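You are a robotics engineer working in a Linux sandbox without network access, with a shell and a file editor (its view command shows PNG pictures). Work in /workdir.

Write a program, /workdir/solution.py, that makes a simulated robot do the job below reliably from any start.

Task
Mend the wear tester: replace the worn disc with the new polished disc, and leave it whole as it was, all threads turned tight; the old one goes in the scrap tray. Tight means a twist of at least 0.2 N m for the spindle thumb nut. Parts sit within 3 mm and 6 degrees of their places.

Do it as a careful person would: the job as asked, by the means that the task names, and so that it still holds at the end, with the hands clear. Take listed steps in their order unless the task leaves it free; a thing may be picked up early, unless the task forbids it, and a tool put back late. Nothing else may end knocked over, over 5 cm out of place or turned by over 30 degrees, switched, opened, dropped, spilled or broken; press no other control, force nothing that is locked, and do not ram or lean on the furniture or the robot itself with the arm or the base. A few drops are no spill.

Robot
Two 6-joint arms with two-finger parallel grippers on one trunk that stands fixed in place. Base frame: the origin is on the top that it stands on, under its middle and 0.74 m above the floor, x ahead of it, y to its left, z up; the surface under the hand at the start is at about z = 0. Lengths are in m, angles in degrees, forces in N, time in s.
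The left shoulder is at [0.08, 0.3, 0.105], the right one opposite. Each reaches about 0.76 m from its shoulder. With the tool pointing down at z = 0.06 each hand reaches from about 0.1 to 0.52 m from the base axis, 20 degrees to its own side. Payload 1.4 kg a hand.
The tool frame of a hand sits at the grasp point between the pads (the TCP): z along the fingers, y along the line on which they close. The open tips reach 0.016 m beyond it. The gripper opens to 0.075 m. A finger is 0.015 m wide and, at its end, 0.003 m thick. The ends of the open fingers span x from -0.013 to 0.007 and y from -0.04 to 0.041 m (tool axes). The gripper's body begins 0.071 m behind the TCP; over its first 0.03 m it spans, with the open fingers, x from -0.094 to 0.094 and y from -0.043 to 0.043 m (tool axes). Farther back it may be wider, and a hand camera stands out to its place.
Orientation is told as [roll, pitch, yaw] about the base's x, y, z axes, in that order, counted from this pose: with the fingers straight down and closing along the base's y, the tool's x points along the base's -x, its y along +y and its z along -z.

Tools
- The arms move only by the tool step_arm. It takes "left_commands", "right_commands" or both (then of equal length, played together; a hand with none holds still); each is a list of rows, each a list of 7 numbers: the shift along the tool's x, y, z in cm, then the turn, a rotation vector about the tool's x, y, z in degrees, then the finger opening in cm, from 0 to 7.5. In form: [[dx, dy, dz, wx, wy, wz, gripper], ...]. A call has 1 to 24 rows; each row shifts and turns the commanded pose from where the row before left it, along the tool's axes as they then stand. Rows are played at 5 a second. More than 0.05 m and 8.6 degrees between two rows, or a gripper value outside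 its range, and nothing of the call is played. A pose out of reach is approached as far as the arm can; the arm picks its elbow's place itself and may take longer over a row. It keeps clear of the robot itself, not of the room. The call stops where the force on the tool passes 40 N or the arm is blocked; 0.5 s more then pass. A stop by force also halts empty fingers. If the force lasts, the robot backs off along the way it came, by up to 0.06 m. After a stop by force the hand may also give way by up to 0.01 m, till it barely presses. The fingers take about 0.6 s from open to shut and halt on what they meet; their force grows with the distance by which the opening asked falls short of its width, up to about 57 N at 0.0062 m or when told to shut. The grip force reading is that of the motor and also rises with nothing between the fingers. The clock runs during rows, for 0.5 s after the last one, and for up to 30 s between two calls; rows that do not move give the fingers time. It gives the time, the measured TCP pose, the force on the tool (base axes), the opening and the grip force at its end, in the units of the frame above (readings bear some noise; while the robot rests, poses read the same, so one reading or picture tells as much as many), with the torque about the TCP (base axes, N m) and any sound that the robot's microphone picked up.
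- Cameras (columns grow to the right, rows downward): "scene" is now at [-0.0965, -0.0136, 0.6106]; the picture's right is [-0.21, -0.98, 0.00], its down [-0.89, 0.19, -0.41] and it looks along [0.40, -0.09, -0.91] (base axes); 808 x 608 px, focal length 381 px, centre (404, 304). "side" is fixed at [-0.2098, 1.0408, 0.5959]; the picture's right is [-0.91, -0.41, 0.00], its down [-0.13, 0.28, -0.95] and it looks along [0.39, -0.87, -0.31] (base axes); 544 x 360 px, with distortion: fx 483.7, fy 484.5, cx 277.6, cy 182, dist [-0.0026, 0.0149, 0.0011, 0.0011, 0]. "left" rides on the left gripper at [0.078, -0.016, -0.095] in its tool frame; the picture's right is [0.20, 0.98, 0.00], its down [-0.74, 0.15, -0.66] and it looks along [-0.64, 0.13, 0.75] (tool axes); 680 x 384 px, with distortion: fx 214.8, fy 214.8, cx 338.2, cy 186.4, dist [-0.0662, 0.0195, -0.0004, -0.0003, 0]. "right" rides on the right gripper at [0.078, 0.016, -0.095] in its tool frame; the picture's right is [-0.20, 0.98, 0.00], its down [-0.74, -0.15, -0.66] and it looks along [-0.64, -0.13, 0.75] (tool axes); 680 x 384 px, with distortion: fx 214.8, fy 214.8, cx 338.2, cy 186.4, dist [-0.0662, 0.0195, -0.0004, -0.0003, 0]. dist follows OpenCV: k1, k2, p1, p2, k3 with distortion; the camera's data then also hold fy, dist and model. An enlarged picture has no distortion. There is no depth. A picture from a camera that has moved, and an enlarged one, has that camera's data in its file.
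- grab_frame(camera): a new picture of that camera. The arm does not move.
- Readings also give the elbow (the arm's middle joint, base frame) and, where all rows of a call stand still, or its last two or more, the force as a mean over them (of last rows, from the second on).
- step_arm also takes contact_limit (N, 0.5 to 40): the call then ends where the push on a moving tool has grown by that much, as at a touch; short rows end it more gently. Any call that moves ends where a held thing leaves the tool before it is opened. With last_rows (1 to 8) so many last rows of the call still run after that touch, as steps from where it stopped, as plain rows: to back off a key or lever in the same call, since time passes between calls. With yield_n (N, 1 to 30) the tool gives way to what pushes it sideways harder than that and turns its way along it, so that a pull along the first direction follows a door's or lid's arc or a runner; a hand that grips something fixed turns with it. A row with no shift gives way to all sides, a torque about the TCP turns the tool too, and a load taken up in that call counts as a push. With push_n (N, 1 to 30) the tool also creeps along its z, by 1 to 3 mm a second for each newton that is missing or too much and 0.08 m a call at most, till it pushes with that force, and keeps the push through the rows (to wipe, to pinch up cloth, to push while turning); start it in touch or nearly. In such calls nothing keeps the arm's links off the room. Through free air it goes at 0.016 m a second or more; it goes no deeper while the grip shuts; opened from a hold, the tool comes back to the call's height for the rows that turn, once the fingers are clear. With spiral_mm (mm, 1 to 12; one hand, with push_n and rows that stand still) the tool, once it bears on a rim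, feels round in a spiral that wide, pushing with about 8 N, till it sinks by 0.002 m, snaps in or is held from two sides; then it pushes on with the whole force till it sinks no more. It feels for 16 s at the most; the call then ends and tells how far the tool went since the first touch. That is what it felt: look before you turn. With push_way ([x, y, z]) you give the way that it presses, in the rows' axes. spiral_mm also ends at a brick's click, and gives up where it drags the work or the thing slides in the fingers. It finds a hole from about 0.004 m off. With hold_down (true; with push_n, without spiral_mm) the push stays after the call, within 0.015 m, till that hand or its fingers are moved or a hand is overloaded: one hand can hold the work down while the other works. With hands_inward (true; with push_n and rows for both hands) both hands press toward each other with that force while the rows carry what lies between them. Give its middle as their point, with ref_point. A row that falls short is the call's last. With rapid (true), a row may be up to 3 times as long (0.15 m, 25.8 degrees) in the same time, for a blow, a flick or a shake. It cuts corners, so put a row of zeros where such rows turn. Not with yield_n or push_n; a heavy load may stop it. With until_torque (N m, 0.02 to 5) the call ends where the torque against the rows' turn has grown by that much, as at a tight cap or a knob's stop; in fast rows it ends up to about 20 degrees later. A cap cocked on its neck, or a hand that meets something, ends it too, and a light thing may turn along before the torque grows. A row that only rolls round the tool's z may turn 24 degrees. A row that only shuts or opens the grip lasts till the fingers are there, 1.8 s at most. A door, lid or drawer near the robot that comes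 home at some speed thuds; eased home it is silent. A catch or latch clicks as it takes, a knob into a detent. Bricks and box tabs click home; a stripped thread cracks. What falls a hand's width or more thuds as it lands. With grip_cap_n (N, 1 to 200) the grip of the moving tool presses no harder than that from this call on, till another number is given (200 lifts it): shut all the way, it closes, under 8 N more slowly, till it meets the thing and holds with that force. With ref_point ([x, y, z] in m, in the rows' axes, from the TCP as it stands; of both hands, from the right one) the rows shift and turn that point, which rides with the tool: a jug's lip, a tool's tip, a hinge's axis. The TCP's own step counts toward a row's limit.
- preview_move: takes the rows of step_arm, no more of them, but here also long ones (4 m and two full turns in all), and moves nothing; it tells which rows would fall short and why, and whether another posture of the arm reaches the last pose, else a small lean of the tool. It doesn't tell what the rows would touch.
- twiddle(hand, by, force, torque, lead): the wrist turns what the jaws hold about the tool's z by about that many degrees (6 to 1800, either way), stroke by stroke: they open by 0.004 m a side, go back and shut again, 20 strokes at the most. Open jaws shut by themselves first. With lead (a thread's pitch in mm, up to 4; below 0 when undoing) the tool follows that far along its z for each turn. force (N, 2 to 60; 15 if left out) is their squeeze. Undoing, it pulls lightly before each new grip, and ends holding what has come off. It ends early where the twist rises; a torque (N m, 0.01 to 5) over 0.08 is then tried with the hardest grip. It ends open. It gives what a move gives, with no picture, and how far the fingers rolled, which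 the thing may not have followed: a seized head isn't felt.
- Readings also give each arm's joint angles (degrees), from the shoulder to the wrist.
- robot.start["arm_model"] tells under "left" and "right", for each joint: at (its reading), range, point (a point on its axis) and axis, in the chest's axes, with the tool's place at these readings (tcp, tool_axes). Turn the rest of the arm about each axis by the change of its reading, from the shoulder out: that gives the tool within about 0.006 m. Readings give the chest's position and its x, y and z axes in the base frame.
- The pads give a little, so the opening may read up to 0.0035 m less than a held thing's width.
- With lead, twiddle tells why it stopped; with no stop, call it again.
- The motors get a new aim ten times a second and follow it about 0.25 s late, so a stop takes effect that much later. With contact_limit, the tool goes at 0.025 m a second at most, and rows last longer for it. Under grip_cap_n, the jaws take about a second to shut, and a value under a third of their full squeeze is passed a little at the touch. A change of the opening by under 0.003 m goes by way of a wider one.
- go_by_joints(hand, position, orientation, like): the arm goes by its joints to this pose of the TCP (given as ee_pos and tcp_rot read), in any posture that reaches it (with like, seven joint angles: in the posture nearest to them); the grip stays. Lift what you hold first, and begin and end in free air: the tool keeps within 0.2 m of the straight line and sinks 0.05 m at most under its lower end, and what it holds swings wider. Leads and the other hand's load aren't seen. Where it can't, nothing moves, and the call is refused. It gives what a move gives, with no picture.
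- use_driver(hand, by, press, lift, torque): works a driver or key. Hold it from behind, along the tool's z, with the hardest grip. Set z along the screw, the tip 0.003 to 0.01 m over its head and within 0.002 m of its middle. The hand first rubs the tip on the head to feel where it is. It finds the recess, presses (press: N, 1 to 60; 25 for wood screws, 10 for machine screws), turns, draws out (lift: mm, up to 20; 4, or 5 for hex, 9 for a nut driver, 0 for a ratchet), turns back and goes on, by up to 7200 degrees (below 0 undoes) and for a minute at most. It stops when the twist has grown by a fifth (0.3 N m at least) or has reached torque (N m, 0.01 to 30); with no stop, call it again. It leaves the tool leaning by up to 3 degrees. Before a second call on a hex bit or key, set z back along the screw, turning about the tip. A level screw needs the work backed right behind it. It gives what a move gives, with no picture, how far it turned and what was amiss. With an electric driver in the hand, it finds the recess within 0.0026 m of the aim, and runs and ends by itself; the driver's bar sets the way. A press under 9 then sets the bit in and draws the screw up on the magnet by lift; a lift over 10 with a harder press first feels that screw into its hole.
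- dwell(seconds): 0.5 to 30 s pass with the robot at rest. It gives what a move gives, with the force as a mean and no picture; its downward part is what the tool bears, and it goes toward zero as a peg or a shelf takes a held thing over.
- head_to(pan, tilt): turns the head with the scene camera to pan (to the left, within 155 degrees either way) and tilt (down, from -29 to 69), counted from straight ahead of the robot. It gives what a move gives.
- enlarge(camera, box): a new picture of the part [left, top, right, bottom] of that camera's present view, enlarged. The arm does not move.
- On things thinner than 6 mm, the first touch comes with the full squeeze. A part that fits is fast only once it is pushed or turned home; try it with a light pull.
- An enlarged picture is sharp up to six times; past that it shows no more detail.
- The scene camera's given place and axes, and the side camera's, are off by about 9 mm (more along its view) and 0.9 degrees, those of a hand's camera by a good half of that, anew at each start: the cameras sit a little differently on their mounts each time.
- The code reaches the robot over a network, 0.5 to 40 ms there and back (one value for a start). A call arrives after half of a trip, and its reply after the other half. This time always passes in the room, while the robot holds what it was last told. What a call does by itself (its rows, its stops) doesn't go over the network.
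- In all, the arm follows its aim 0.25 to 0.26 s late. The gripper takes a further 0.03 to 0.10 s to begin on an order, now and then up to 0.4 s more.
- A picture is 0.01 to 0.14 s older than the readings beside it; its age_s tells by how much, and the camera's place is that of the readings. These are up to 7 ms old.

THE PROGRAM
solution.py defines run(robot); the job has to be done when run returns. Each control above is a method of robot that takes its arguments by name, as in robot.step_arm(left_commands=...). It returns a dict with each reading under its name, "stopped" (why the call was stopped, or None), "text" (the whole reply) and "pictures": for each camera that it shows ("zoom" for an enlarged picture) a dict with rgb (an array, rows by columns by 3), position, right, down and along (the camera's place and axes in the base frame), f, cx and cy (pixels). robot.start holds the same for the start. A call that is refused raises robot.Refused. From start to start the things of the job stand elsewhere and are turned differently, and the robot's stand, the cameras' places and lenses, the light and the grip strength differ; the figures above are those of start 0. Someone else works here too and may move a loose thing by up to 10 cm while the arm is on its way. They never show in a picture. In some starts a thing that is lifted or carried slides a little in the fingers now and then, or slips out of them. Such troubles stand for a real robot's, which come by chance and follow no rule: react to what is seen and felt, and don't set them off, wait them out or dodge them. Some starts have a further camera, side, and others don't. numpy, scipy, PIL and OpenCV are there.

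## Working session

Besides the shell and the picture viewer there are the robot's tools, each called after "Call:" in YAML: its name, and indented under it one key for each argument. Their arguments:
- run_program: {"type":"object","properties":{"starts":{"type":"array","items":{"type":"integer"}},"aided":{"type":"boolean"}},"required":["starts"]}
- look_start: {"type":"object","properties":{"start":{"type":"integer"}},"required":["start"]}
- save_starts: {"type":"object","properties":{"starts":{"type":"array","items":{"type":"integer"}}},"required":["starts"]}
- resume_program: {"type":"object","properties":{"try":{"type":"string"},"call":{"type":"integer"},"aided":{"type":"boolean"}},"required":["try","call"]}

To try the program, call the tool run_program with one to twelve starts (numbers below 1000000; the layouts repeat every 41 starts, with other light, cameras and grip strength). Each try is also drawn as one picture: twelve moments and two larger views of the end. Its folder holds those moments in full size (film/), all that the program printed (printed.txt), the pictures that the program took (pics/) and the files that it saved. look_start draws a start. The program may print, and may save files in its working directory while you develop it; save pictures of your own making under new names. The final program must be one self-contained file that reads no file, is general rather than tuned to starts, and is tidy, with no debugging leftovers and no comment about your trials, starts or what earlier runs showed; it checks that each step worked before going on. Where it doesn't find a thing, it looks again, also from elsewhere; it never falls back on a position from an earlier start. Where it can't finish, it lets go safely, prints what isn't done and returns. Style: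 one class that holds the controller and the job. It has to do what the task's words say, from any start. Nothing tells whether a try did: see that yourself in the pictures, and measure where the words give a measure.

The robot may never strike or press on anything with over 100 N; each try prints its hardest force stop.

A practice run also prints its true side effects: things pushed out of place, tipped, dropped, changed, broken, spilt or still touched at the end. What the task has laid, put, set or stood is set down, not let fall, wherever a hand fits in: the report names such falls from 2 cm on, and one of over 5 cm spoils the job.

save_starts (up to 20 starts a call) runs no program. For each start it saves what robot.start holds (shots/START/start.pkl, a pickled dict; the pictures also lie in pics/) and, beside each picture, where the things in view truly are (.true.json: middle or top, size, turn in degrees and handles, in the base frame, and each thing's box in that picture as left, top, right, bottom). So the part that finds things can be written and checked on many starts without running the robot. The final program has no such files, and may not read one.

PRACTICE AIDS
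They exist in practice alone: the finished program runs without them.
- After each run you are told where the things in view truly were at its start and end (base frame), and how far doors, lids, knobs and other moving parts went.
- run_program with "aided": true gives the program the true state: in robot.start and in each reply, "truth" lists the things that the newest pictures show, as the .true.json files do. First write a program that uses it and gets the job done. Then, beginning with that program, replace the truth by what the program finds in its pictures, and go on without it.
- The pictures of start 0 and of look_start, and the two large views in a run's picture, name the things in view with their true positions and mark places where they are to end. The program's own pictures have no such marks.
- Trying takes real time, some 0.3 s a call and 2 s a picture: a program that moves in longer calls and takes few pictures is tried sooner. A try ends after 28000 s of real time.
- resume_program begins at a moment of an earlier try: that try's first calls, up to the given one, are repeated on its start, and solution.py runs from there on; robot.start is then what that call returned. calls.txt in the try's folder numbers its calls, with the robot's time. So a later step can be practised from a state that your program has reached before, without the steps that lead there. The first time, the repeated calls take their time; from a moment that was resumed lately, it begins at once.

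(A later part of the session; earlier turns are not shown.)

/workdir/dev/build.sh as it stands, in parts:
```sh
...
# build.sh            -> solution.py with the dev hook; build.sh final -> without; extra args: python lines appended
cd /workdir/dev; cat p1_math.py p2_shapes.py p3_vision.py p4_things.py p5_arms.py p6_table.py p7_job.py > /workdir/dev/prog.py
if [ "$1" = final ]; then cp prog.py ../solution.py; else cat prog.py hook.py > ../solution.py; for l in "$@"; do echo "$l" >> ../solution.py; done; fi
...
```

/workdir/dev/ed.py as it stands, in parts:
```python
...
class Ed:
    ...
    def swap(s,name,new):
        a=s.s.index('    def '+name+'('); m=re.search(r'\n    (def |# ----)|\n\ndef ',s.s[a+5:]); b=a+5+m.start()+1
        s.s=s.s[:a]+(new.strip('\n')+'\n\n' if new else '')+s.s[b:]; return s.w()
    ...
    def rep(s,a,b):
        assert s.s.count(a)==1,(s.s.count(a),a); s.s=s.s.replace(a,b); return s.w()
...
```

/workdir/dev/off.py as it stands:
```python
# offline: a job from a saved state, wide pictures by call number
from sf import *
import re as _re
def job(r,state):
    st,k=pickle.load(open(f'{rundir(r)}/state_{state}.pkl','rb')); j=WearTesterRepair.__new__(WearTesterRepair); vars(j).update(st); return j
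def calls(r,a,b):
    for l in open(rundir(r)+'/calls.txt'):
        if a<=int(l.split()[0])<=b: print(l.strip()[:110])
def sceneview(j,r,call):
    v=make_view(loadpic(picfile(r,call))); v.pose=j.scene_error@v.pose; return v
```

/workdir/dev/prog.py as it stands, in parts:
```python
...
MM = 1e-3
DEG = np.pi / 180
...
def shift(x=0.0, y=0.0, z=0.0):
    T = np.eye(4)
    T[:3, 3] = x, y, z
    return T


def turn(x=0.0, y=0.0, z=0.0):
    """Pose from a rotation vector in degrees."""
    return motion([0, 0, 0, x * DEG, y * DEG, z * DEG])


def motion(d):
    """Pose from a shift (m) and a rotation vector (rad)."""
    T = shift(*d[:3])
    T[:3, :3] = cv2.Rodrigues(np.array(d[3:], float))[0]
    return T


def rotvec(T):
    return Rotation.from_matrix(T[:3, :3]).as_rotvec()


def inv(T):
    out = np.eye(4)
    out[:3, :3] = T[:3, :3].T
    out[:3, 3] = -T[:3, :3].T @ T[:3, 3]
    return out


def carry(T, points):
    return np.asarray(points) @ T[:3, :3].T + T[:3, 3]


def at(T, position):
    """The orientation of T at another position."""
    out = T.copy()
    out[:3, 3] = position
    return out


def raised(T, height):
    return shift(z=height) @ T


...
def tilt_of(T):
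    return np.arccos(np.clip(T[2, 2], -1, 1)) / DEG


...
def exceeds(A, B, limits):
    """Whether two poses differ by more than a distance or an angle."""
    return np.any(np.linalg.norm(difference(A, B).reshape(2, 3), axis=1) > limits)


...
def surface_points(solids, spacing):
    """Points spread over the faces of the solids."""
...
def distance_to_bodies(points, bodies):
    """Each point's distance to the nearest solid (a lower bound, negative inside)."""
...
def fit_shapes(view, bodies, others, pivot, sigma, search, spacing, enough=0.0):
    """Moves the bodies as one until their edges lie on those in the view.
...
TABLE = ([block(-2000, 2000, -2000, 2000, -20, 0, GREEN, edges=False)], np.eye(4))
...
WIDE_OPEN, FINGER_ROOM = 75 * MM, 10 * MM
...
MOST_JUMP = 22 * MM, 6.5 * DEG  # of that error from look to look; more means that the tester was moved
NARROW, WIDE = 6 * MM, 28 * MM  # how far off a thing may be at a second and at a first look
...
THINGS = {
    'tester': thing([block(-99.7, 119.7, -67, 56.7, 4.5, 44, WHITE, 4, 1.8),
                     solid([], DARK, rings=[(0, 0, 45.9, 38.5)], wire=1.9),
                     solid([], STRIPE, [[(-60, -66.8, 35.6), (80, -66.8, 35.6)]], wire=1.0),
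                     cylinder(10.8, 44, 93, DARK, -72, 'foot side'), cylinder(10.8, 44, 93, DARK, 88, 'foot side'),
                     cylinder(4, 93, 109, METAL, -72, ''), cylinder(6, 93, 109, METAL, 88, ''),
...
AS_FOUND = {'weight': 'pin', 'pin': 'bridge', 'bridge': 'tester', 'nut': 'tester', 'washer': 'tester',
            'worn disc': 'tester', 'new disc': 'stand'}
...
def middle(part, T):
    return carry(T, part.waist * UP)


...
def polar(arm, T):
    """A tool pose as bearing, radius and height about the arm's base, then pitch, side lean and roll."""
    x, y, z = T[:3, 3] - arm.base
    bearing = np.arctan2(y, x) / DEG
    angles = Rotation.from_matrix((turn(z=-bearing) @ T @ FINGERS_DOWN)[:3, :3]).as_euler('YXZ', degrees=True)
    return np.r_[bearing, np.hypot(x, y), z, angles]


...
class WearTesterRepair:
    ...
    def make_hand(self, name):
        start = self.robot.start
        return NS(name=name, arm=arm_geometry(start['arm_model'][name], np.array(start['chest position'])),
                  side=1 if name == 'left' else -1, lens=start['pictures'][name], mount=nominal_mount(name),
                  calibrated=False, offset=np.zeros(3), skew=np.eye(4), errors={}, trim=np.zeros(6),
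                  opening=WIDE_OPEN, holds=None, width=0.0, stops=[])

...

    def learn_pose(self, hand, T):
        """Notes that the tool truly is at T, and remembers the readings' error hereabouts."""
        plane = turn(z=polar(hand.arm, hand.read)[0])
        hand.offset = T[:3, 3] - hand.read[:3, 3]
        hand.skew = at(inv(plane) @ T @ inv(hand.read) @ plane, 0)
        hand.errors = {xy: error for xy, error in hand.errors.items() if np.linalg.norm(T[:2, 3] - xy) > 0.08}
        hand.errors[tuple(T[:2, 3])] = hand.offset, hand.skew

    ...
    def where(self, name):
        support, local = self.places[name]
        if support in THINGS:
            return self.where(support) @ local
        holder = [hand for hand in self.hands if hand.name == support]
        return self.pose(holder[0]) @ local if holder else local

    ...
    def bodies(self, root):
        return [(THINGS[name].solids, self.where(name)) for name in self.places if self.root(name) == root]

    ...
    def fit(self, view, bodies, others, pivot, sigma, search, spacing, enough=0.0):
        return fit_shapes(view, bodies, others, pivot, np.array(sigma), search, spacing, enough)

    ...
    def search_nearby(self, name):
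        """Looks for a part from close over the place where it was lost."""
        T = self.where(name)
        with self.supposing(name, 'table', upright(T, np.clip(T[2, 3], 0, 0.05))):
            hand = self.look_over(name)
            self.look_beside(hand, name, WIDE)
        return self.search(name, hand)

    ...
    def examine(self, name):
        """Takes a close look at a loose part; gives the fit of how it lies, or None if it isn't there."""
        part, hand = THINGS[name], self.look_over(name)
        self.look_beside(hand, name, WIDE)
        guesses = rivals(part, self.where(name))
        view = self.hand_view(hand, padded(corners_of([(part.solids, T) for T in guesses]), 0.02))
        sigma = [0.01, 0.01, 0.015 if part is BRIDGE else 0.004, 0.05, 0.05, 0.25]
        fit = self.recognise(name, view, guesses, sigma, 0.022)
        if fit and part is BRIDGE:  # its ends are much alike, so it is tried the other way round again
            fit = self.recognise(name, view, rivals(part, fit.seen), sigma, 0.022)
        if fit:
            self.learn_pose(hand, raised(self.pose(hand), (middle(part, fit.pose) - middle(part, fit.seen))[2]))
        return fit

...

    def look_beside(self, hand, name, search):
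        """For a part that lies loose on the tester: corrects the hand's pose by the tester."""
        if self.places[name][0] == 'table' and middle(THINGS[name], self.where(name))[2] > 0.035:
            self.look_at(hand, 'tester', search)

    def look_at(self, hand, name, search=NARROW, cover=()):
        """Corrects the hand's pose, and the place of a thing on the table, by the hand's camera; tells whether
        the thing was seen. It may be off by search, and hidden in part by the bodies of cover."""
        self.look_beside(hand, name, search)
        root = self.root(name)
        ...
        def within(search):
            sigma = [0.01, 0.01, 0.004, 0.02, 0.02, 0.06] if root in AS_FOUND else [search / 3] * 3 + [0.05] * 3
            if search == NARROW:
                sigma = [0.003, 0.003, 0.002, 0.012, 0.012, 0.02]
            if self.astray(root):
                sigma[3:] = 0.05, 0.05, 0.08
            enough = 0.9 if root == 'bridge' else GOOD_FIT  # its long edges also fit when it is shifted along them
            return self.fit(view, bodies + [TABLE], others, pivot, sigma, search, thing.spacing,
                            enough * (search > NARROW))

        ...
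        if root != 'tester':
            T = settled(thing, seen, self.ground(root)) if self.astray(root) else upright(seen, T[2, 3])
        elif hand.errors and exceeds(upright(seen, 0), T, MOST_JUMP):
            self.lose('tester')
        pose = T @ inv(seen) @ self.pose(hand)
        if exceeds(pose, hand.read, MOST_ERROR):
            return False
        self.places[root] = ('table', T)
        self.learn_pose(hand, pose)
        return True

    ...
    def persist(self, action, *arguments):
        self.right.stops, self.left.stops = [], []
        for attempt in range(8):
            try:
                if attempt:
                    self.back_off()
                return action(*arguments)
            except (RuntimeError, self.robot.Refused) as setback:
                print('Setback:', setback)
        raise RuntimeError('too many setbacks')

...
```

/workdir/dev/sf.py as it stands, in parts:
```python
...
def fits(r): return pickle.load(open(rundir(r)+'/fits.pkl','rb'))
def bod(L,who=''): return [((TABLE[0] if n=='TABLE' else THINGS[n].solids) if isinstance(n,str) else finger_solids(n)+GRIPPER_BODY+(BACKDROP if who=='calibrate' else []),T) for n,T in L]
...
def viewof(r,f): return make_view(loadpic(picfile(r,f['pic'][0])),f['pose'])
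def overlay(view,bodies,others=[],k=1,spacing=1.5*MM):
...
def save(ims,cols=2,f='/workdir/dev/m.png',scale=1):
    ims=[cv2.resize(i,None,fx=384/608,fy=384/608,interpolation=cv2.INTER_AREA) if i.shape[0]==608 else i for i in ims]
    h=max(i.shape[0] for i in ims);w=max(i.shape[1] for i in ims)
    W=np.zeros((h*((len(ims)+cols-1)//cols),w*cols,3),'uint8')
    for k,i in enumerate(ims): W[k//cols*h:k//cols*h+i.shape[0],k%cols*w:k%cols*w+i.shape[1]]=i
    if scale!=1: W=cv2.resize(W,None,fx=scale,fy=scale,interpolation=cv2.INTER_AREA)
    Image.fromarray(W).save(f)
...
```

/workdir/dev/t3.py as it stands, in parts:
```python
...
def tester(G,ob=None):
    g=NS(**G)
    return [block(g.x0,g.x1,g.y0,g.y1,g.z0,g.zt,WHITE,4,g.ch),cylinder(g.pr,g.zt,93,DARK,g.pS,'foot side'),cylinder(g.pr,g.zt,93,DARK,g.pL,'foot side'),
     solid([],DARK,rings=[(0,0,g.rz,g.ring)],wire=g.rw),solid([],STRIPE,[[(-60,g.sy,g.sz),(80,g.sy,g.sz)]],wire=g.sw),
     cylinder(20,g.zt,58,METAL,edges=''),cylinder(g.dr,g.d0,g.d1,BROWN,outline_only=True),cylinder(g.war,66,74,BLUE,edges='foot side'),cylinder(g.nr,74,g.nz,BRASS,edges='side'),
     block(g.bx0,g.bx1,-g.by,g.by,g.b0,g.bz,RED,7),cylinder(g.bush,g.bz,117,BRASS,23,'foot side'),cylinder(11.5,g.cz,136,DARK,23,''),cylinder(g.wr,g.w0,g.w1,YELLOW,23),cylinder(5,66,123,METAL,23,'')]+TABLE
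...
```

```bash
cd /workdir/dev; python3 sf.py 041_start1 840 1533 1653 1752 886 1747; grep -h "look_at \['.*tray'" ../runs/035_start*/log.txt ../runs/041_start*/log.txt | sed -E 's/ +/ /g; s/merit.*//' | awk '{print}' | head -70
```

```text
 #182 fit48 look_at ['tray', 'TABLE'] d[-2.6 -3.6 -3.1|2.0 0.1 0.3] share 0.81 n 149 
 #185 fit50 look_at ['tray', 'TABLE'] d[1.4 -1.0 -0.2|-0.9 0.0 -0.2] share 0.70 n 199 
 #176 fit52 look_at ['tray', 'TABLE'] d[9.7 0.3 2.5|-0.0 0.9 0.6] share 0.76 n 189 
 #179 fit54 look_at ['tray', 'TABLE'] d[0.2 -0.9 0.5|0.1 -0.5 0.0] share 0.66 n 198 
 #178 fit52 look_at ['tray', 'TABLE'] d[2.5 3.5 -0.7|-0.3 0.7 -0.7] share 0.81 n 122 
 #181 fit54 look_at ['tray', 'TABLE'] d[-0.3 -1.4 -0.4|0.6 -0.7 0.9] share 0.87 n 247 
 #176 fit47 look_at ['tray', 'TABLE'] d[-2.9 1.0 5.0|0.2 -0.5 -0.5] share 0.90 n 266 
 #179 fit49 look_at ['tray', 'TABLE'] d[-0.1 -0.0 0.6|0.4 0.4 0.4] share 0.88 n 289 
 #182 fit55 look_at ['tray', 'TABLE'] d[-0.2 -0.9 -0.6|1.1 -0.6 1.7] share 0.97 n 190 
 #185 fit57 look_at ['tray', 'TABLE'] d[-1.2 -0.4 0.0|0.0 0.0 -0.2] share 0.91 n 194 
 #180 fit50 look_at ['tray', 'TABLE'] d[-1.0 1.6 -1.9|-0.0 0.0 0.2] share 0.96 n 110 
 #183 fit52 look_at ['tray', 'TABLE'] d[-0.2 -0.4 0.1|0.2 -0.2 0.2] share 0.94 n 192 
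 #184 fit49 look_at ['tray', 'TABLE'] d[5.6 0.2 -1.0|0.3 -0.0 -0.1] share 0.75 n 251 
 #187 fit51 look_at ['tray', 'TABLE'] d[1.1 -0.0 -0.2|-0.2 0.2 -0.3] share 0.73 n 240 
 #181 fit49 look_at ['tray', 'TABLE'] d[-0.7 0.8 -1.6|-1.1 -0.1 0.2] share 0.92 n 197 
 #184 fit51 look_at ['tray', 'TABLE'] d[1.4 -3.4 -1.2|1.2 -0.0 0.0] share 0.92 n 249 
 #178 fit52 look_at ['tray', 'TABLE'] d[-0.6 0.3 0.8|0.4 0.2 -0.1] share 0.79 n 203 
 #181 fit54 look_at ['tray', 'TABLE'] d[-0.8 -0.1 -0.1|0.2 -0.2 -0.1] share 0.73 n 204 
 #175 fit46 look_at ['tray', 'TABLE'] d[1.9 6.2 -3.5|-0.2 0.4 0.3] share 0.77 n 193 
 #178 fit48 look_at ['tray', 'TABLE'] d[-0.3 -0.8 -1.0|0.2 -0.0 0.0] share 0.98 n 201 
 #185 fit99 look_at ['tray', 'TABLE'] d[-0.3 3.0 -1.7|1.0 -2.2 -0.1] share 0.84 n 167 
 #188 fit101 look_at ['tray', 'TABLE'] d[-0.7 -1.9 -0.8|-0.6 1.4 0.1] share 0.63 n 178 
 #183 fit56 look_at ['tray', 'TABLE'] d[-0.6 -1.5 -2.8|0.4 -0.5 0.3] share 0.84 n 157 
 #186 fit58 look_at ['tray', 'TABLE'] d[-1.2 0.7 0.2|-0.1 0.5 -0.8] share 0.64 n 180 
 #300 fit840 look_at ['tray', 'TABLE'] d[9.3 8.8 7.3|5.3 7.4 -5.1] share 0.68 n 243 
 #399 fit1533 look_at ['tray', 'TABLE'] d[16.3 19.7 11.9|4.6 6.6 -4.8] share 0.64 n 218 
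 #437 fit1653 look_at ['tray', 'TABLE'] d[-3.2 -0.5 2.6|0.3 -1.4 -1.0] share 0.74 n 236 
 #467 fit1752 look_at ['tray', 'TABLE'] d[0.4 -0.1 0.6|0.0 0.3 0.2] share 0.70 n 242 
 #498 fit1850 look_at ['tray', 'TABLE'] d[-0.7 1.4 -1.2|-1.0 -2.0 -1.4] share 0.70 n 239 
 #662 fit2895 look_at ['tray', 'TABLE'] d[15.6 14.9 -1.0|-3.1 -3.7 7.3] share 0.88 n 331 
 #198 fit58 look_at ['tray', 'TABLE'] d[4.5 -4.2 -1.3|-3.1 -3.1 3.9] share 0.72 n 105 
 #201 fit60 look_at ['tray', 'TABLE'] d[-0.6 0.2 0.7|-0.2 1.1 -1.0] share 0.76 n 177 
 #212 fit87 look_at ['tray', 'TABLE'] d[-1.1 -1.7 -0.0|0.1 -0.7 0.2] share 0.97 n 223 
 #215 fit89 look_at ['tray', 'TABLE'] d[-0.4 -0.5 0.1|0.0 0.2 -0.1] share 0.97 n 228 
 #215 fit92 look_at ['tray', 'TABLE'] d[0.4 1.4 -0.8|-1.2 0.2 -0.1] share 0.73 n 215 
 #218 fit94 look_at ['tray', 'TABLE'] d[-2.5 -0.9 0.6|1.5 -0.3 0.5] share 0.98 n 225 
 #181 fit54 look_at ['tray', 'TABLE'] d[2.3 4.9 -4.3|0.1 -0.0 0.4] share 0.75 n 169 
 #184 fit56 look_at ['tray', 'TABLE'] d[0.5 0.7 0.1|0.0 0.4 -0.1] share 0.70 n 180 
 #212 fit167 look_at ['tray', 'TABLE'] d[1.1 1.3 -3.8|-1.9 0.5 -0.0] share 0.75 n 202 
 #215 fit169 look_at ['tray', 'TABLE'] d[-3.1 -1.3 1.2|1.8 -0.1 -0.3] share 0.71 n 235 
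 #214 fit60 look_at ['tray', 'TABLE'] d[5.5 3.4 -3.5|0.4 0.9 0.1] share 0.87 n 326 
 #336 fit881 look_at ['tray', 'TABLE'] d[1.6 -0.1 -0.2|-0.4 0.4 -0.3] share 0.78 n 284 
 #470 fit1700 look_at ['tray', 'TABLE'] d[-0.1 -0.6 0.0|0.0 -0.1 0.0] share 0.78 n 282 
 #603 fit2629 look_at ['tray', 'TABLE'] d[-0.5 -0.2 0.1|-0.0 0.0 -0.1] share 0.79 n 282 
 #738 fit3566 look_at ['tray', 'TABLE'] d[0.6 0.4 -0.0|-0.1 0.0 0.0] share 0.78 n 285 
 #861 fit4199 look_at ['tray', 'TABLE'] d[-1.1 0.2 -0.5|-0.6 -0.3 -0.9] share 0.79 n 159 
 #864 fit4201 look_at ['tray', 'TABLE'] d[0.0 -1.2 1.1|-0.1 0.2 -0.5] share 0.89 n 209 
 #393 fit2362 look_at ['tray', 'TABLE'] d[0.0 4.1 -2.6|-0.3 0.0 0.1] share 0.75 n 183 
 #396 fit2364 look_at ['tray', 'TABLE'] d[-0.4 -1.4 -0.3|0.8 0.6 -0.8] share 0.71 n 225 
 #203 fit115 look_at ['tray', 'TABLE'] d[-0.7 0.5 -0.6|-0.2 0.1 -0.0] share 0.95 n 147 
 #206 fit117 look_at ['tray', 'TABLE'] d[-0.0 0.2 -0.4|-0.3 -0.3 -0.1] share 0.86 n 167 
 #223 fit116 look_at ['tray', 'TABLE'] d[6.1 2.3 -1.8|0.3 0.0 0.3] share 0.76 n 183 
 #226 fit118 look_at ['tray', 'TABLE'] d[0.7 0.3 -0.3|0.2 0.2 -0.0] share 0.77 n 204 
 #279 fit324 look_at ['tray', 'TABLE'] d[8.8 8.0 -9.2|0.4 -0.2 0.2] share 0.84 n 230 
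 #282 fit326 look_at ['tray', 'TABLE'] d[0.4 -0.2 -1.1|0.2 -0.3 0.2] share 0.79 n 245 
 #208 fit59 look_at ['tray', 'TABLE'] d[-16.5 -5.7 1.1|0.4 0.1 0.1] share 0.71 n 264 
 #251 fit139 look_at ['tray', 'TABLE'] d[3.8 4.9 -1.2|-2.6 0.7 -0.3] share 0.73 n 190 
 #254 fit141 look_at ['tray', 'TABLE'] d[-1.3 -2.1 -0.7|1.1 0.6 -0.7] share 0.68 n 215 
```

View /workdir/dev/m.png

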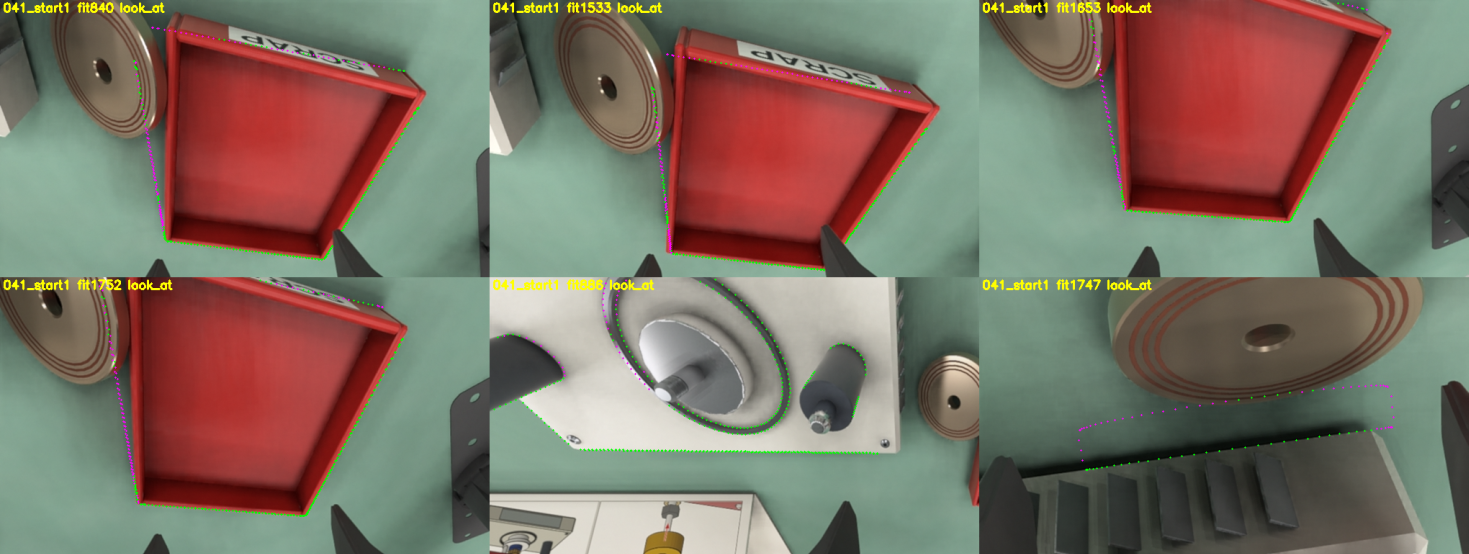

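```bash
cd /workdir/dev; python3 - <<'E'
from off import *
np.set_printoptions(precision=1,suppress=True)
rows=[]
for k in ('033','035','038','041'):
  for p in sorted(glob.glob(f'/workdir/runs/{k}_start*')):
    r=os.path.basename(p); best={}
    for sp in glob.glob(p+'/state_*.pkl'):
        j=job(r,int(sp.split('_')[-1][:-4])); c=j.where('tester')[:2,3]
        for h in (j.right,j.left):
            if len(h.errors)<2: continue
            ref=h.errors[min(h.errors,key=lambda xy:np.linalg.norm(c-xy))]
            for xy,(o,s) in h.errors.items():
                v=np.array([np.linalg.norm((o-ref[0])[:2])*1e3,abs(o-ref[0])[2]*1e3,np.linalg.norm(rotvec(s@inv(ref[1])))/DEG])
                best[h.name]=np.maximum(best.get(h.name,0),v)
    print(r,*[f'{n[0]} {v}' for n,v in best.items()])
E
python3 - <<'E'
import sys; sys.path.insert(0,'/workdir/dev')
from sf import *
np.set_printoptions(precision=1,suppress=True)
for r,k in (('041_start1',840),('041_start1',1533),('041_start1',2895),('041_start10',58)):
    f=fits(r)[k]; v=viewof(r,f)
    for s in (0.05,0.03,0.02,0.012):
        sg=np.array(f['sigma']); sg[3:5]=s
        x=fit_shapes(v,bod(f['bodies']),bod(f['others']),f['pivot'],sg,f['search'],f['spacing'],0.7)
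        print(r,k,s,x.d[:3]*1e3,x.d[3:]/DEG,round(x.share,2),round(x.evidence))
E
```

```text
033_start201 r [5.1 5.8 1.9]
033_start202 r [3.2 5.9 1.5] l [4.3 1.7 0.8]
033_start203 r [5.7 3.5 2.7] l [7.8 2.6 1.8]
033_start205 r [ 5.  10.3  3.2] l [0.9 5.  0.9]
033_start206 r [ 8.3 11.6  3.1] l [1.8 1.9 1. ]
033_start207 r [4.4 6.2 3. ] l [5.5 5.8 0.7]
033_start208 r [13.3  2.4  3.8] l [6.  6.7 0.5]
033_start209 r [5.1 6.9 2.5] l [2.3 2.8 1.1]
033_start210 r [5.8 6.3 1.9] l [1.8 5.3 1.8]
033_start211 r [9.2 6.4 3.9] l [4.8 0.8 0.9]
033_start212 r [13.8  7.1  6. ] l [1.9 2.6 0.9]
033_start213 r [ 4.7 16.7  1.9] l [1.9 1.6 0.4]
035_start214 r [7.  6.4 2. ] l [1.2 6.4 0.7]
035_start215 r [8.6 2.6 3.5] l [4.4 5.2 2.7]
035_start216 r [4.4 7.8 2.6] l [5.6 6.1 0.7]
035_start217 r [ 9.1 14.2  3.8]
035_start218 r [7.2 4.6 2.8] l [2.5 4.7 1.6]
035_start220 r [ 6.1 12.8  3.2] l [1.5 2.2 1.4]
035_start221 r [13.1  6.9  3.8] l [1.4 2.3 1.3]
035_start222 r [12.6  6.7  4.9] l [1.4 6.8 1.1]
035_start223 r [9.8 3.7 4.8] l [4.6 3.5 1.3]
035_start224 r [6.8 6.6 2.4] l [1.6 3.6 0.7]
035_start244 r [12.1  3.2  3.9] l [1.5 3.2 0.9]
035_start246 r [ 8.1 10.4  3.1] l [1.9 5.1 1.6]
038_start12 r [15.7  8.9  5.3]
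038_start17 r [7.4 8.1 2.6]
038_start21 r [13.3  6.8  4.4] l [5.7 3.8 0.6]
038_start26 r [5.  7.3 2.1] l [2.9 1.4 0.6]
038_start29 r [ 3.2 16.2  1.5]
038_start31 r [4.3 1.6 1.5]
038_start32 r [11.7  5.6  3.6] l [12.3  3.3  0.6]
038_start37 r [8.  4.6 2.6] l [1.8 0.5 0.8]
038_start4 r [4.6 6.9 2.5] l [1.7 1.2 0.6]
038_start6 r [4.5 4.7 2.9] l [3.8 1.4 1.3]
038_start7 r [ 9.4 15.7  4.1] l [4.1 5.3 3.1]
038_start8 r [13.8 10.3  5. ]
041_start1 r [17.6 22.3  8.1] l [0.9 9.2 1. ]
041_start10 r [5.9 5.2 2.3] l [3.7 2.8 5.1]
041_start13 r [20.1  6.2 12.2] l [7.7 4.9 0.7]
041_start17 r [7.8 4.6 2.3] l [1.4 3.9 1.9]
041_start19 r [7.9 5.8 3.4] l [0.7 4.  0.6]
041_start20 r [5.5 5.3 2.6] l [2.2 4.2 1.2]
041_start22 r [11.3  7.2  4.7] l [4.2 6.1 1.5]
041_start24 r [17.9 11.5  2.9] l [5.  7.8 2.7]
041_start3 r [5.3 7.  2. ] l [6.5 5.3 1.4]
041_start34 r [9.7 7.7 4.9] l [6.9 4.7 1.3]
041_start38 r [11.6  8.5  4.3] l [1.7 9.7 0.5]
041_start5 r [9.6 7.1 1.6] l [4.3 7.3 2.8]
041_start1 840 0.05 [9.3 8.8 7.3] [ 5.3  7.4 -5.1] 0.68 85
041_start1 840 0.03 [9.5 8.9 7.2] [ 5.3  7.4 -5.1] 0.68 84
041_start1 840 0.02 [11.9 12.7  2.2] [ 3.7  4.7 -6.8] 0.68 86
041_start1 840 0.012 [ 7.9 13.   3.8] [ 2.5  2.7 -8. ] 0.7 92
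041_start1 1533 0.05 [16.3 19.7 11.9] [ 4.6  6.6 -4.8] 0.64 76
041_start1 1533 0.03 [14.5 22.   9.5] [ 4.5  2.8 -4.8] 0.48 34
041_start1 1533 0.02 [13.3 21.4 11.8] [ 3.   4.1 -6.7] 0.65 82
041_start1 1533 0.012 [13.  21.7 11.6] [ 2.7  3.7 -6.9] 0.65 81
041_start1 2895 0.05 [15.6 14.9 -1. ] [-3.1 -3.7  7.3] 0.88 122
041_start1 2895 0.03 [17.8 15.3 -1.7] [-2.7 -2.7  7.7] 0.7 92
041_start1 2895 0.02 [15.7 14.9 -1. ] [-3.1 -3.6  7.4] 0.87 122
041_start1 2895 0.012 [15.8 14.9 -1. ] [-3.  -3.6  7.4] 0.86 121
041_start10 58 0.05 [ 4.5 -4.2 -1.3] [-3.1 -3.1  3.9] 0.72 37
041_start10 58 0.03 [ 4.6 -4.2 -1.3] [-3.1 -3.   3.7] 0.7 38
041_start10 58 0.02 [ 7.9 -7.8 -1.2] [-0.4  0.1  0.2] 0.78 60
041_start10 58 0.012 [ 7.9 -7.8 -1.2] [-0.3 -0.   0.2] 0.78 59
```

```bash
cd /workdir/dev; rm -f m.png; python3 - <<'E'
from sf import *
np.set_printoptions(precision=1,suppress=True)
ims=[]
for r,k in (('041_start1',840),):
    f=fits(r)[k]; v=viewof(r,f); res=[]
    B=bod(f['bodies']);O=bod(f['others']); rng=np.random.default_rng(1)
    ims.append(overlay(v,B,O))
    for i in range(60):
        d=rng.normal(0,1,6)*[.012,.012,.008,.03,.03,.04]; D=f['pivot']@motion(d)@inv(f['pivot'])
        x=fit_shapes(v,[(s,D@T) for s,T in B],O,D@f['pivot'],np.array(f['sigma']),f['search'],f['spacing'],0)
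        M=x.motion@D; e=inv(f['pivot'])@M@f['pivot']; res.append((x.evidence,x.share,e[:3,3]*1e3,rotvec(e)/DEG,M))
    res.sort(key=lambda a:-a[0])
    for a in res[:8]: print(round(a[0]),round(a[1],2),a[2],a[3])
    ims.append(overlay(v,[(s,res[0][4]@T) for s,T in B],O))
save(ims,2)
E
```

```text
88 0.68 [10.8 12.6  2.9] [ 3.5  4.3 -7. ]
85 0.69 [9.1 9.9 6.3] [ 4.7  6.3 -5.7]
84 0.67 [8.8 8.9 7.4] [ 5.1  7.1 -5.2]
84 0.67 [8.8 8.9 7.4] [ 5.1  7.1 -5.2]
83 0.67 [8.9 9.4 6.9] [ 4.9  6.7 -5.5]
83 0.67 [8.5 8.9 7.6] [ 5.1  7.  -5.3]
81 0.67 [8.2 8.9 7.8] [ 5.1  6.9 -5.3]
81 0.67 [8.4 8.9 7.7] [ 5.1  7.  -5.3]
```

View /workdir/dev/m.png

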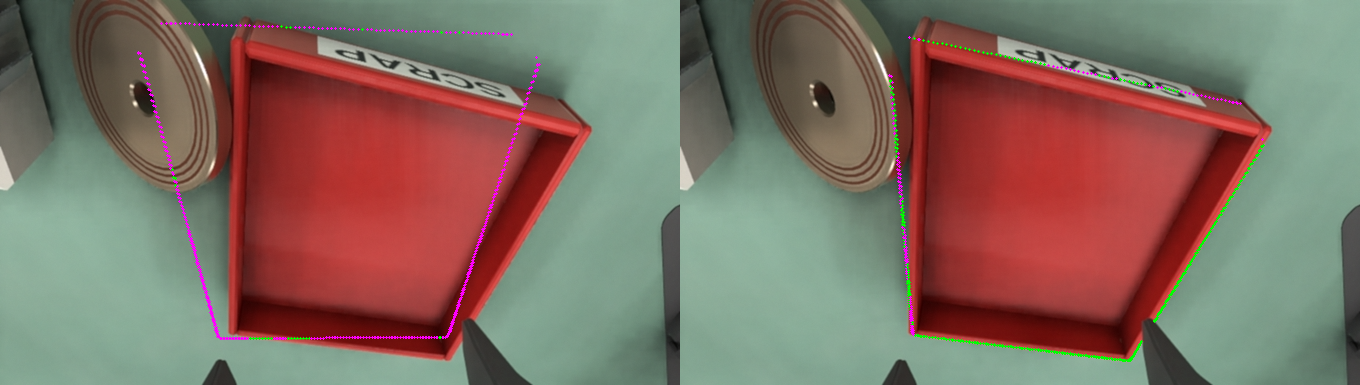

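```bash
cd /workdir/dev; python3 - <<'E'
from sf import *
for k in ('038','041'):
  for p in sorted(glob.glob(f'/workdir/runs/{k}_start*')):
    r=os.path.basename(p); last={}
    for i,f in enumerate(fits(r)):
        for n in ('scrap tray','disc stand','wear tester base'):
            t=f['truth'].get(n)
            if not t: continue
            c=np.array(t['centre'][:2]); y=t['yaw']
            if n in last and (np.linalg.norm(c-last[n][0])>0.004 or abs(y-last[n][1])>4): print(r,'fit',i,'call',f['pic'][0],n,'moved',np.round(np.linalg.norm(c-last[n][0])*1e3),'yaw',y-last[n][1])
            last[n]=(c,y)
E
grep -n "^ *2[789][0-9] " ../runs/041_start1/calls.txt | cut -c1-100 | sed -n 8,26p; sed -n 332,346p ../runs/041_start1/log.txt | cut -c1-170
```

```text
038_start17 fit 816 call 836 disc stand moved 8.0 yaw 3.0
038_start32 fit 231 call 259 disc stand moved 21.0 yaw 0.0
038_start8 fit 62 call 218 disc stand moved 8.0 yaw 0.0
041_start1 fit 837 call 297 scrap tray moved 28.0 yaw -10.0
041_start1 fit 2892 call 659 scrap tray moved 22.0 yaw 10.0
041_start13 fit 95 call 240 disc stand moved 30.0 yaw -1.0
041_start24 fit 2371 call 422 disc stand moved 12.0 yaw 0.0
041_start34 fit 119 call 233 scrap tray moved 7.0 yaw 1.0
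277:277 652.5 s step_arm
278:278 654.1 s step_arm
279:279 654.1 s enlarge
280:280 660.8 s step_arm
281:281 668.5 s step_arm
282:282 670.7 s step_arm
283:283 670.7 s enlarge
284:284 673.2 s step_arm
285:285 673.3 s enlarge
286:286 674.8 s step_arm
287:287 676.1 s step_arm
288:288 678.7 s step_arm
289:289 678.7 s enlarge
290:290 681.5 s step_arm
291:291 684.2 s step_arm
292:292 685.8 s step_arm
293:293 687.3 s step_arm
294:294 693.4 s step_arm
295:295 701.8 s step_arm
== worn disc -> tray #279 t=654.1
  plan merit 8.5 left [-56 450  74 -15  -8 -29] w 58 down 0->0 cpu 0.9
  #280 travel right [-50 200 210 -20   0   0] cpu 0.9 gaps [45.  9.] from [22. 46.] to [158.  12.] n 20
  #282 travel left [-56 450 124 -15  -8 -29] cpu 2.1 gaps [32. 14.] from [151.  16.] to [32. 81.] n 31
  #283 fit834 look_at ['worn disc', 'TABLE'] d[1.8 0.5 -1.5|-0.2 -0.8 -0.1] share 0.90 n 473 merit 0.55 ev 198
  #284 descend z 87.2 calls 1 miss[0.6 1.0 3.4|-0.8 -0.6 -0.1] trim[-0.9 0.3 -1.5|0.5 0.1 0.0] F[2.4, -2.3, 1.3]
  #285 fit835 look_at ['worn disc', 'TABLE'] d[-0.4 -0.0 0.3|0.0 -0.1 -0.0] share 0.90 n 453 merit 0.55 ev 188
  #286 descend z 74.3 calls 1 miss[-0.4 0.9 -0.6|0.1 0.2 -0.1] trim[-0.3 1.3 1.9|-0.4 -0.5 -0.1] F[5.4, -7.6, 1.9]
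  #287 fingers 0 gap 56.1 force 54.3 F[1.6, -2.1, 0.9]
  #289 fit836 look_at_load ['worn disc'] d[0.6 -0.0 -0.8|-0.3 1.9 0.1] share 0.67 n 155 merit 0.31 ev 31
!! TEST DROP ('worn disc', 'tray') #290
  #291 step_arm {} STOP None {'heard': 'thud'} F[-0.7, 0.0, -1.4] M[0.0, 0.01, -0.02] gap 0.0
!! #291 the worn disc slipped out of the fingers
!! back off #291
  #292 fingers 56 gap 56.0 force 0.2 F[-0.5, 0.7, -1.0]
```

```bash
cd /workdir/dev; cat > t55.py <<'E'
# a moved tray / stand under the first (WIDE) look: correct, rejected or wrongly accepted?
from sf import *
import time
which=sys.argv[1]
P={'old':([.028/3]*3+[.05]*3,0.7),'new':([.014,.014,.007,.025,.025,.15],0.9),'new2':([.014,.014,.005,.02,.02,.2],0.85)}
stat={k:np.zeros(4,int) for k in P}; cpu={k:0 for k in P}; rng=np.random.default_rng(0)
for p in sorted(glob.glob('/workdir/runs/035_start*')+glob.glob('/workdir/runs/033_start*')):
    r=os.path.basename(p)
    for k,f in enumerate(fits(r)):
        if f['who']=='look_at' and f['search']==0.028 and which in [n for n,_ in f['bodies']] and f['share']>0.7: break
    else: continue
    v=viewof(r,f); B=bod(f['bodies']); O=bod(f['others']); true=f['motion']@f['pivot']; line=[]
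    for trial in range(4):
        if trial==0: D=np.eye(4)
        else:
            a=rng.uniform(0,360); piv=f['pivot']
            D=shift(*(turn(z=a)[:3,0]*rng.uniform(.015,.05)))@piv@turn(z=rng.uniform(-20,20))@inv(piv)
        for name,(sg,en) in P.items():
            t=time.process_time()
            x=fit_shapes(v,[(s,D@T) for s,T in B[:-1]]+[TABLE],O,D@f['pivot'],np.array(sg),.028,f['spacing'],en)
            cpu[name]+=time.process_time()-t
            e=inv(true)@x.motion@D@f['pivot']; dt=np.linalg.norm(e[:3,3])*1e3; tl=tilt_of(e)
            ok=x.share>=.54 and x.count>=25
            c=1 if not ok else 0 if dt<4 and tl<2 else 2 if dt<10 and tl<4 else 3
            stat[name][c]+=1
            if c>1 or (trial==0 and c): line.append(f'{trial}{name}:{dt:.0f}mm {tl:.0f}d sh{x.share:.2f}/{f["share"]:.2f}')
    print(r,*line,flush=True)
print('right, rejected, bit off, wrong',stat,cpu)
E
(timeout 560 python3 t55.py tray > /tmp/a.txt 2>&1 &) ; timeout 560 python3 t55.py stand > /tmp/b.txt 2>&1; sleep 20; cat /tmp/a.txt /tmp/b.txt | cut -c1-250
```

```text
033_start201 3old:16mm 1d sh0.93/0.97
033_start202 1old:11mm 15d sh0.58/0.99
033_start203
033_start205 0new:6mm 2d sh0.67/0.73 1old:9mm 4d sh0.74/0.73 2old:8mm 3d sh0.79/0.73 2new:6mm 2d sh0.66/0.73 3new2:6mm 2d sh0.66/0.73
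033_start206 1new:4mm 2d sh0.57/0.77
033_start207 1old:7mm 1d sh0.75/0.99 1new:17mm 1d sh0.89/0.99 1new2:17mm 1d sh0.89/0.99 2old:13mm 1d sh0.74/0.99 2new:13mm 1d sh0.87/0.99 2new2:12mm 0d sh0.67/0.99 3new:5mm 2d sh0.56/0.99
033_start208 0new:11mm 3d sh0.90/0.86 1old:6mm 2d sh0.83/0.86 1new:6mm 2d sh0.88/0.86 1new2:6mm 2d sh0.88/0.86 2old:9mm 0d sh0.92/0.86 2new:11mm 3d sh0.88/0.86 2new2:6mm 2d sh0.83/0.86 3old:23mm 6d sh0.64/0.86 3new:14mm 1d sh0.96/0.86 3new2:6mm 2d sh
033_start209 0new:6mm 3d sh0.70/0.71 0new2:4mm 2d sh0.66/0.71 1old:6mm 5d sh0.78/0.71 1new:4mm 2d sh0.66/0.71 2old:6mm 2d sh0.70/0.71 2new:7mm 4d sh0.61/0.71 3old:16mm 4d sh0.77/0.71 3new:7mm 1d sh0.71/0.71 3new2:8mm 1d sh0.66/0.71
033_start210 0new:5mm 1d sh0.76/0.75 0new2:5mm 1d sh0.76/0.75 1new2:5mm 1d sh0.77/0.75 2old:4mm 4d sh0.57/0.75 2new:5mm 1d sh0.77/0.75 2new2:5mm 1d sh0.78/0.75 3old:4mm 3d sh0.64/0.75
033_start211 1old:4mm 4d sh0.72/0.97 3old:20mm 1d sh0.76/0.97
033_start201
033_start202 1new:13mm 7d sh0.56/0.92 1new2:8mm 4d sh0.59/0.92
033_start203
033_start206
033_start207 1new2:4mm 3d sh0.58/0.96
033_start208
033_start209
033_start210 2old:6mm 2d sh0.60/0.91 2new:3mm 2d sh0.58/0.91
033_start211
033_start212
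033_start213
035_start214
035_start215 1new:17mm 1d sh0.55/0.89 1new2:10mm 3d sh0.58/0.89
035_start216 2new:3mm 2d sh0.56/0.96
035_start217 2new2:9mm 2d sh0.63/0.92
035_start218
035_start220 3new:21mm 11d sh0.64/0.95
```

```bash
cd /workdir/dev; pkill -f t55.py; cat > t56.py <<'E'
from sf import *
import time
which=sys.argv[1]
P={'old':([.028/3]*3+[.05]*3,0.7),'mid':([.028/3]*2+[.006,.025,.025,.14],0.7)}
stat={k:np.zeros(4,int) for k in P}; rng=np.random.default_rng(0)
if which=='tray':
  for k in (840,1533):
    r='041_start1'; f=fits(r)[k]; v=viewof(r,f)
    for en in (.7,.8):
      x=fit_shapes(v,bod(f['bodies']),bod(f['others']),f['pivot'],np.array(P['mid'][0]),.028,f['spacing'],en); print(k,en,(x.d[:3]*1e3).round(),(x.d[3:]/DEG).round(),round(x.share,2),round(x.evidence),flush=True)
t0=time.time()
for p in sorted(glob.glob('/workdir/runs/035_start*')+glob.glob('/workdir/runs/033_start*')):
    r=os.path.basename(p)
    if time.time()-t0>230: break
    for k,f in enumerate(fits(r)):
        if f['who']=='look_at' and f['search']==0.028 and which in [n for n,_ in f['bodies']] and f['share']>0.8: break
    else: continue
    v=viewof(r,f); B=bod(f['bodies']); O=bod(f['others']); true=f['motion']@f['pivot']; line=[]
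    for trial in range(4):
        if trial==0: D=np.eye(4)
        else:
            a=rng.uniform(0,360); piv=f['pivot']
            D=shift(*(turn(z=a)[:3,0]*rng.uniform(.01,.035)))@piv@turn(z=rng.uniform(-18,18))@inv(piv)
        for name,(sg,en) in P.items():
            x=fit_shapes(v,[(s,D@T) for s,T in B[:-1]]+[TABLE],O,D@f['pivot'],np.array(sg),.028,f['spacing'],en)
            e=inv(true)@x.motion@D@f['pivot']; dt=np.linalg.norm(e[:3,3])*1e3; tl=tilt_of(e)
            ok=x.share>=.54 and x.count>=25
            c=1 if not ok else 0 if dt<4 and tl<2 else 2 if dt<10 and tl<4 else 3
            stat[name][c]+=1
            if c>2 or (trial==0 and c): line.append(f'{trial}{name}:{dt:.0f}mm {tl:.0f}d sh{x.share:.2f}')
    if line: print(r,*line,flush=True)
print('right, rejected, bit off, wrong',stat)
E
export OMP_NUM_THREADS=1 OPENBLAS_NUM_THREADS=1; timeout 400 python3 t56.py tray > /tmp/a.txt 2>&1 & timeout 400 python3 t56.py stand > /tmp/b.txt 2>&1; wait; cat /tmp/a.txt /tmp/b.txt | cut -c1-250
```

```text
840 0.7 [ 8. 13.  4.] [ 3.  3. -8.] 0.7 94
840 0.8 [ 8. 15.  2.] [ 1.  1. -9.] 0.71 97
1533 0.7 [ 7. 22. 15.] [ 1.  2. -9.] 0.67 79
1533 0.8 [ 7. 22. 15.] [ 1.  2. -9.] 0.67 79
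033_start201 1old:12mm 4d sh0.63
033_start202 0mid:4mm 3d sh0.71 1old:38mm 17d sh0.78 3old:11mm 0d sh0.78 3mid:11mm 0d sh0.78
033_start207 1old:17mm 1d sh0.89 1mid:17mm 1d sh0.89
033_start208 1old:6mm 5d sh0.65
033_start211 0mid:4mm 3d sh0.71 1old:20mm 1d sh0.77 1mid:20mm 1d sh0.75
035_start216 2old:10mm 2d sh0.89 3mid:8mm 4d sh0.64
035_start217 1old:13mm 1d sh0.72
035_start218 1old:5mm 4d sh0.65
035_start222 1old:10mm 1d sh0.94 1mid:10mm 1d sh0.94 2old:10mm 1d sh0.93 2mid:10mm 1d sh0.94 3old:9mm 8d sh0.89
035_start244 1old:12mm 4d sh0.71 1mid:12mm 4d sh0.70 2mid:12mm 4d sh0.70
035_start246 2old:7mm 6d sh0.76
right, rejected, bit off, wrong {'old': array([26,  4, 12, 14]), 'mid': array([35,  1, 12,  8])}
035_start215 2old:1mm 4d sh0.63
right, rejected, bit off, wrong {'old': array([88,  2,  1,  1]), 'mid': array([87,  3,  2,  0])}
```

```bash
cd /workdir/dev; cat > e_19.py <<'E'
from ed import Ed
j=Ed('p7_job.py')
j.rep("""calibrated=False, offset=np.zeros(3), skew=np.eye(4), errors={}, trim=np.zeros(6),
                  opening=WIDE_OPEN, holds=None, width=0.0, stops=[])""",
"""calibrated=False, offset=np.zeros(3), skew=np.eye(4), skew_at_tester=np.eye(4), errors={},
                  trim=np.zeros(6), opening=WIDE_OPEN, holds=None, width=0.0, stops=[])""")
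j.swap('learn_pose','''
    def learn_pose(self, hand, T, by_tester=False):
        """Notes that the tool truly is at T. Remembers the readings' error hereabouts, unless it is too unlike
        the error that the tester shows."""
        plane = turn(z=polar(hand.arm, hand.read)[0])
        hand.offset = T[:3, 3] - hand.read[:3, 3]
        hand.skew = at(inv(plane) @ T @ inv(hand.read) @ plane, 0)
        if by_tester:
            hand.skew_at_tester = hand.skew
        if not exceeds(hand.skew, hand.skew_at_tester, MOST_JUMP):
            hand.errors = {xy: error for xy, error in hand.errors.items() if np.linalg.norm(T[:2, 3] - xy) > 0.08}
            hand.errors[tuple(T[:2, 3])] = hand.offset, hand.skew
''')
j.rep("        self.learn_pose(hand, pose)\n","        self.learn_pose(hand, pose, root == 'tester')\n")
j.rep("""            sigma = [0.01, 0.01, 0.004, 0.02, 0.02, 0.06] if root in AS_FOUND else [search / 3] * 3 + [0.05] * 3
            if search == NARROW:
                sigma = [0.003, 0.003, 0.002, 0.012, 0.012, 0.02]
""","""            if search == NARROW:
                sigma = [0.003, 0.003, 0.002, 0.012, 0.012, 0.02]
            elif root == 'tester':
                sigma = [search / 3] * 3 + [0.05] * 3
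            else:
                sigma = [0.01, 0.01] + ([0.004, 0.02, 0.02, 0.06] if root in AS_FOUND else [0.006, 0.025, 0.025, 0.14])
""")
j.rep("""        if fit:
            self.learn_pose(hand, raised(""","""        if fit and fit.sure:
            self.learn_pose(hand, raised(""")
j.swap('look_beside','''
    def look_beside(self, hand, name, search):
        """For a part that lies loose on the tester or close by it: corrects the hand's pose by the tester."""
        part, (support, T) = THINGS[name], self.places[name]
        if support == 'table' and name in AS_FOUND:
            gap = distance_to_bodies(carry(T, surface_points(part.solids, 8 * MM)), self.bodies('tester')).min()
            if middle(part, T)[2] > 0.035 or gap < 0.012:
                self.look_at(hand, 'tester', search)
''')
j.rep("except (RuntimeError, self.robot.Refused) as setback","except (RuntimeError, ValueError, self.robot.Refused) as setback")
E
python3 e_19.py; grep -n "def exceeds" -A6 p1_math.py; grep -n "def distance_to_bodies" -A14 p2_shapes.py; grep -n "self.bodies('tester')\|lose('tester')" p7_job.py; ./build.sh; awk 'length>120' prog.py
```

```text
91:def exceeds(A, B, limits):
92-    """Whether two poses differ by more than a distance or an angle."""
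93-    return np.any(np.linalg.norm(difference(A, B).reshape(2, 3), axis=1) > limits)
94-
95-
96-def nudged(T, d):
97-    return at(motion(d) @ T, T[:3, 3] + d[:3])
68:def distance_to_bodies(points, bodies):
69-    """Each point's distance to the nearest solid (a lower bound, negative inside)."""
70-    nearest = np.full(len(points), np.inf)
71-    for solids, T in bodies:
72-        local = carry(inv(T), points)
73-        for solid in solids:
74-            if solid.planes is not None:
75-                nearest = np.minimum(nearest, (solid.planes[:, :3] @ local.T + solid.planes[:, 3:]).max(0))
76-    return nearest
77-
78-
79-def distance_to_segment(points, a, b):
80-    s = np.clip((points - a) @ (b - a) / max((b - a) @ (b - a), 1e-9), 0, 1)
81-    return np.linalg.norm(points - a - np.outer(s, b - a), axis=1)
266:            self.lose('tester')
496:            gap = distance_to_bodies(carry(T, surface_points(part.solids, 8 * MM)), self.bodies('tester')).min()
532:            self.lose('tester')
933:            self.lose('tester')
```

```bash
cd /workdir; tail -3 solution.py
```

```text
    except Exception: _log(_tb.format_exc()[-900:]); print(_tb.format_exc().splitlines()[-1])
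    open('log.txt', 'w').write('\n'.join(_lines) + '\n'); _pk.dump(job.fits, open('fits.pkl', 'wb'))
    print('calls', spy.n, 't', spy.t, 'cpu %.0f' % _tm.process_time())
```

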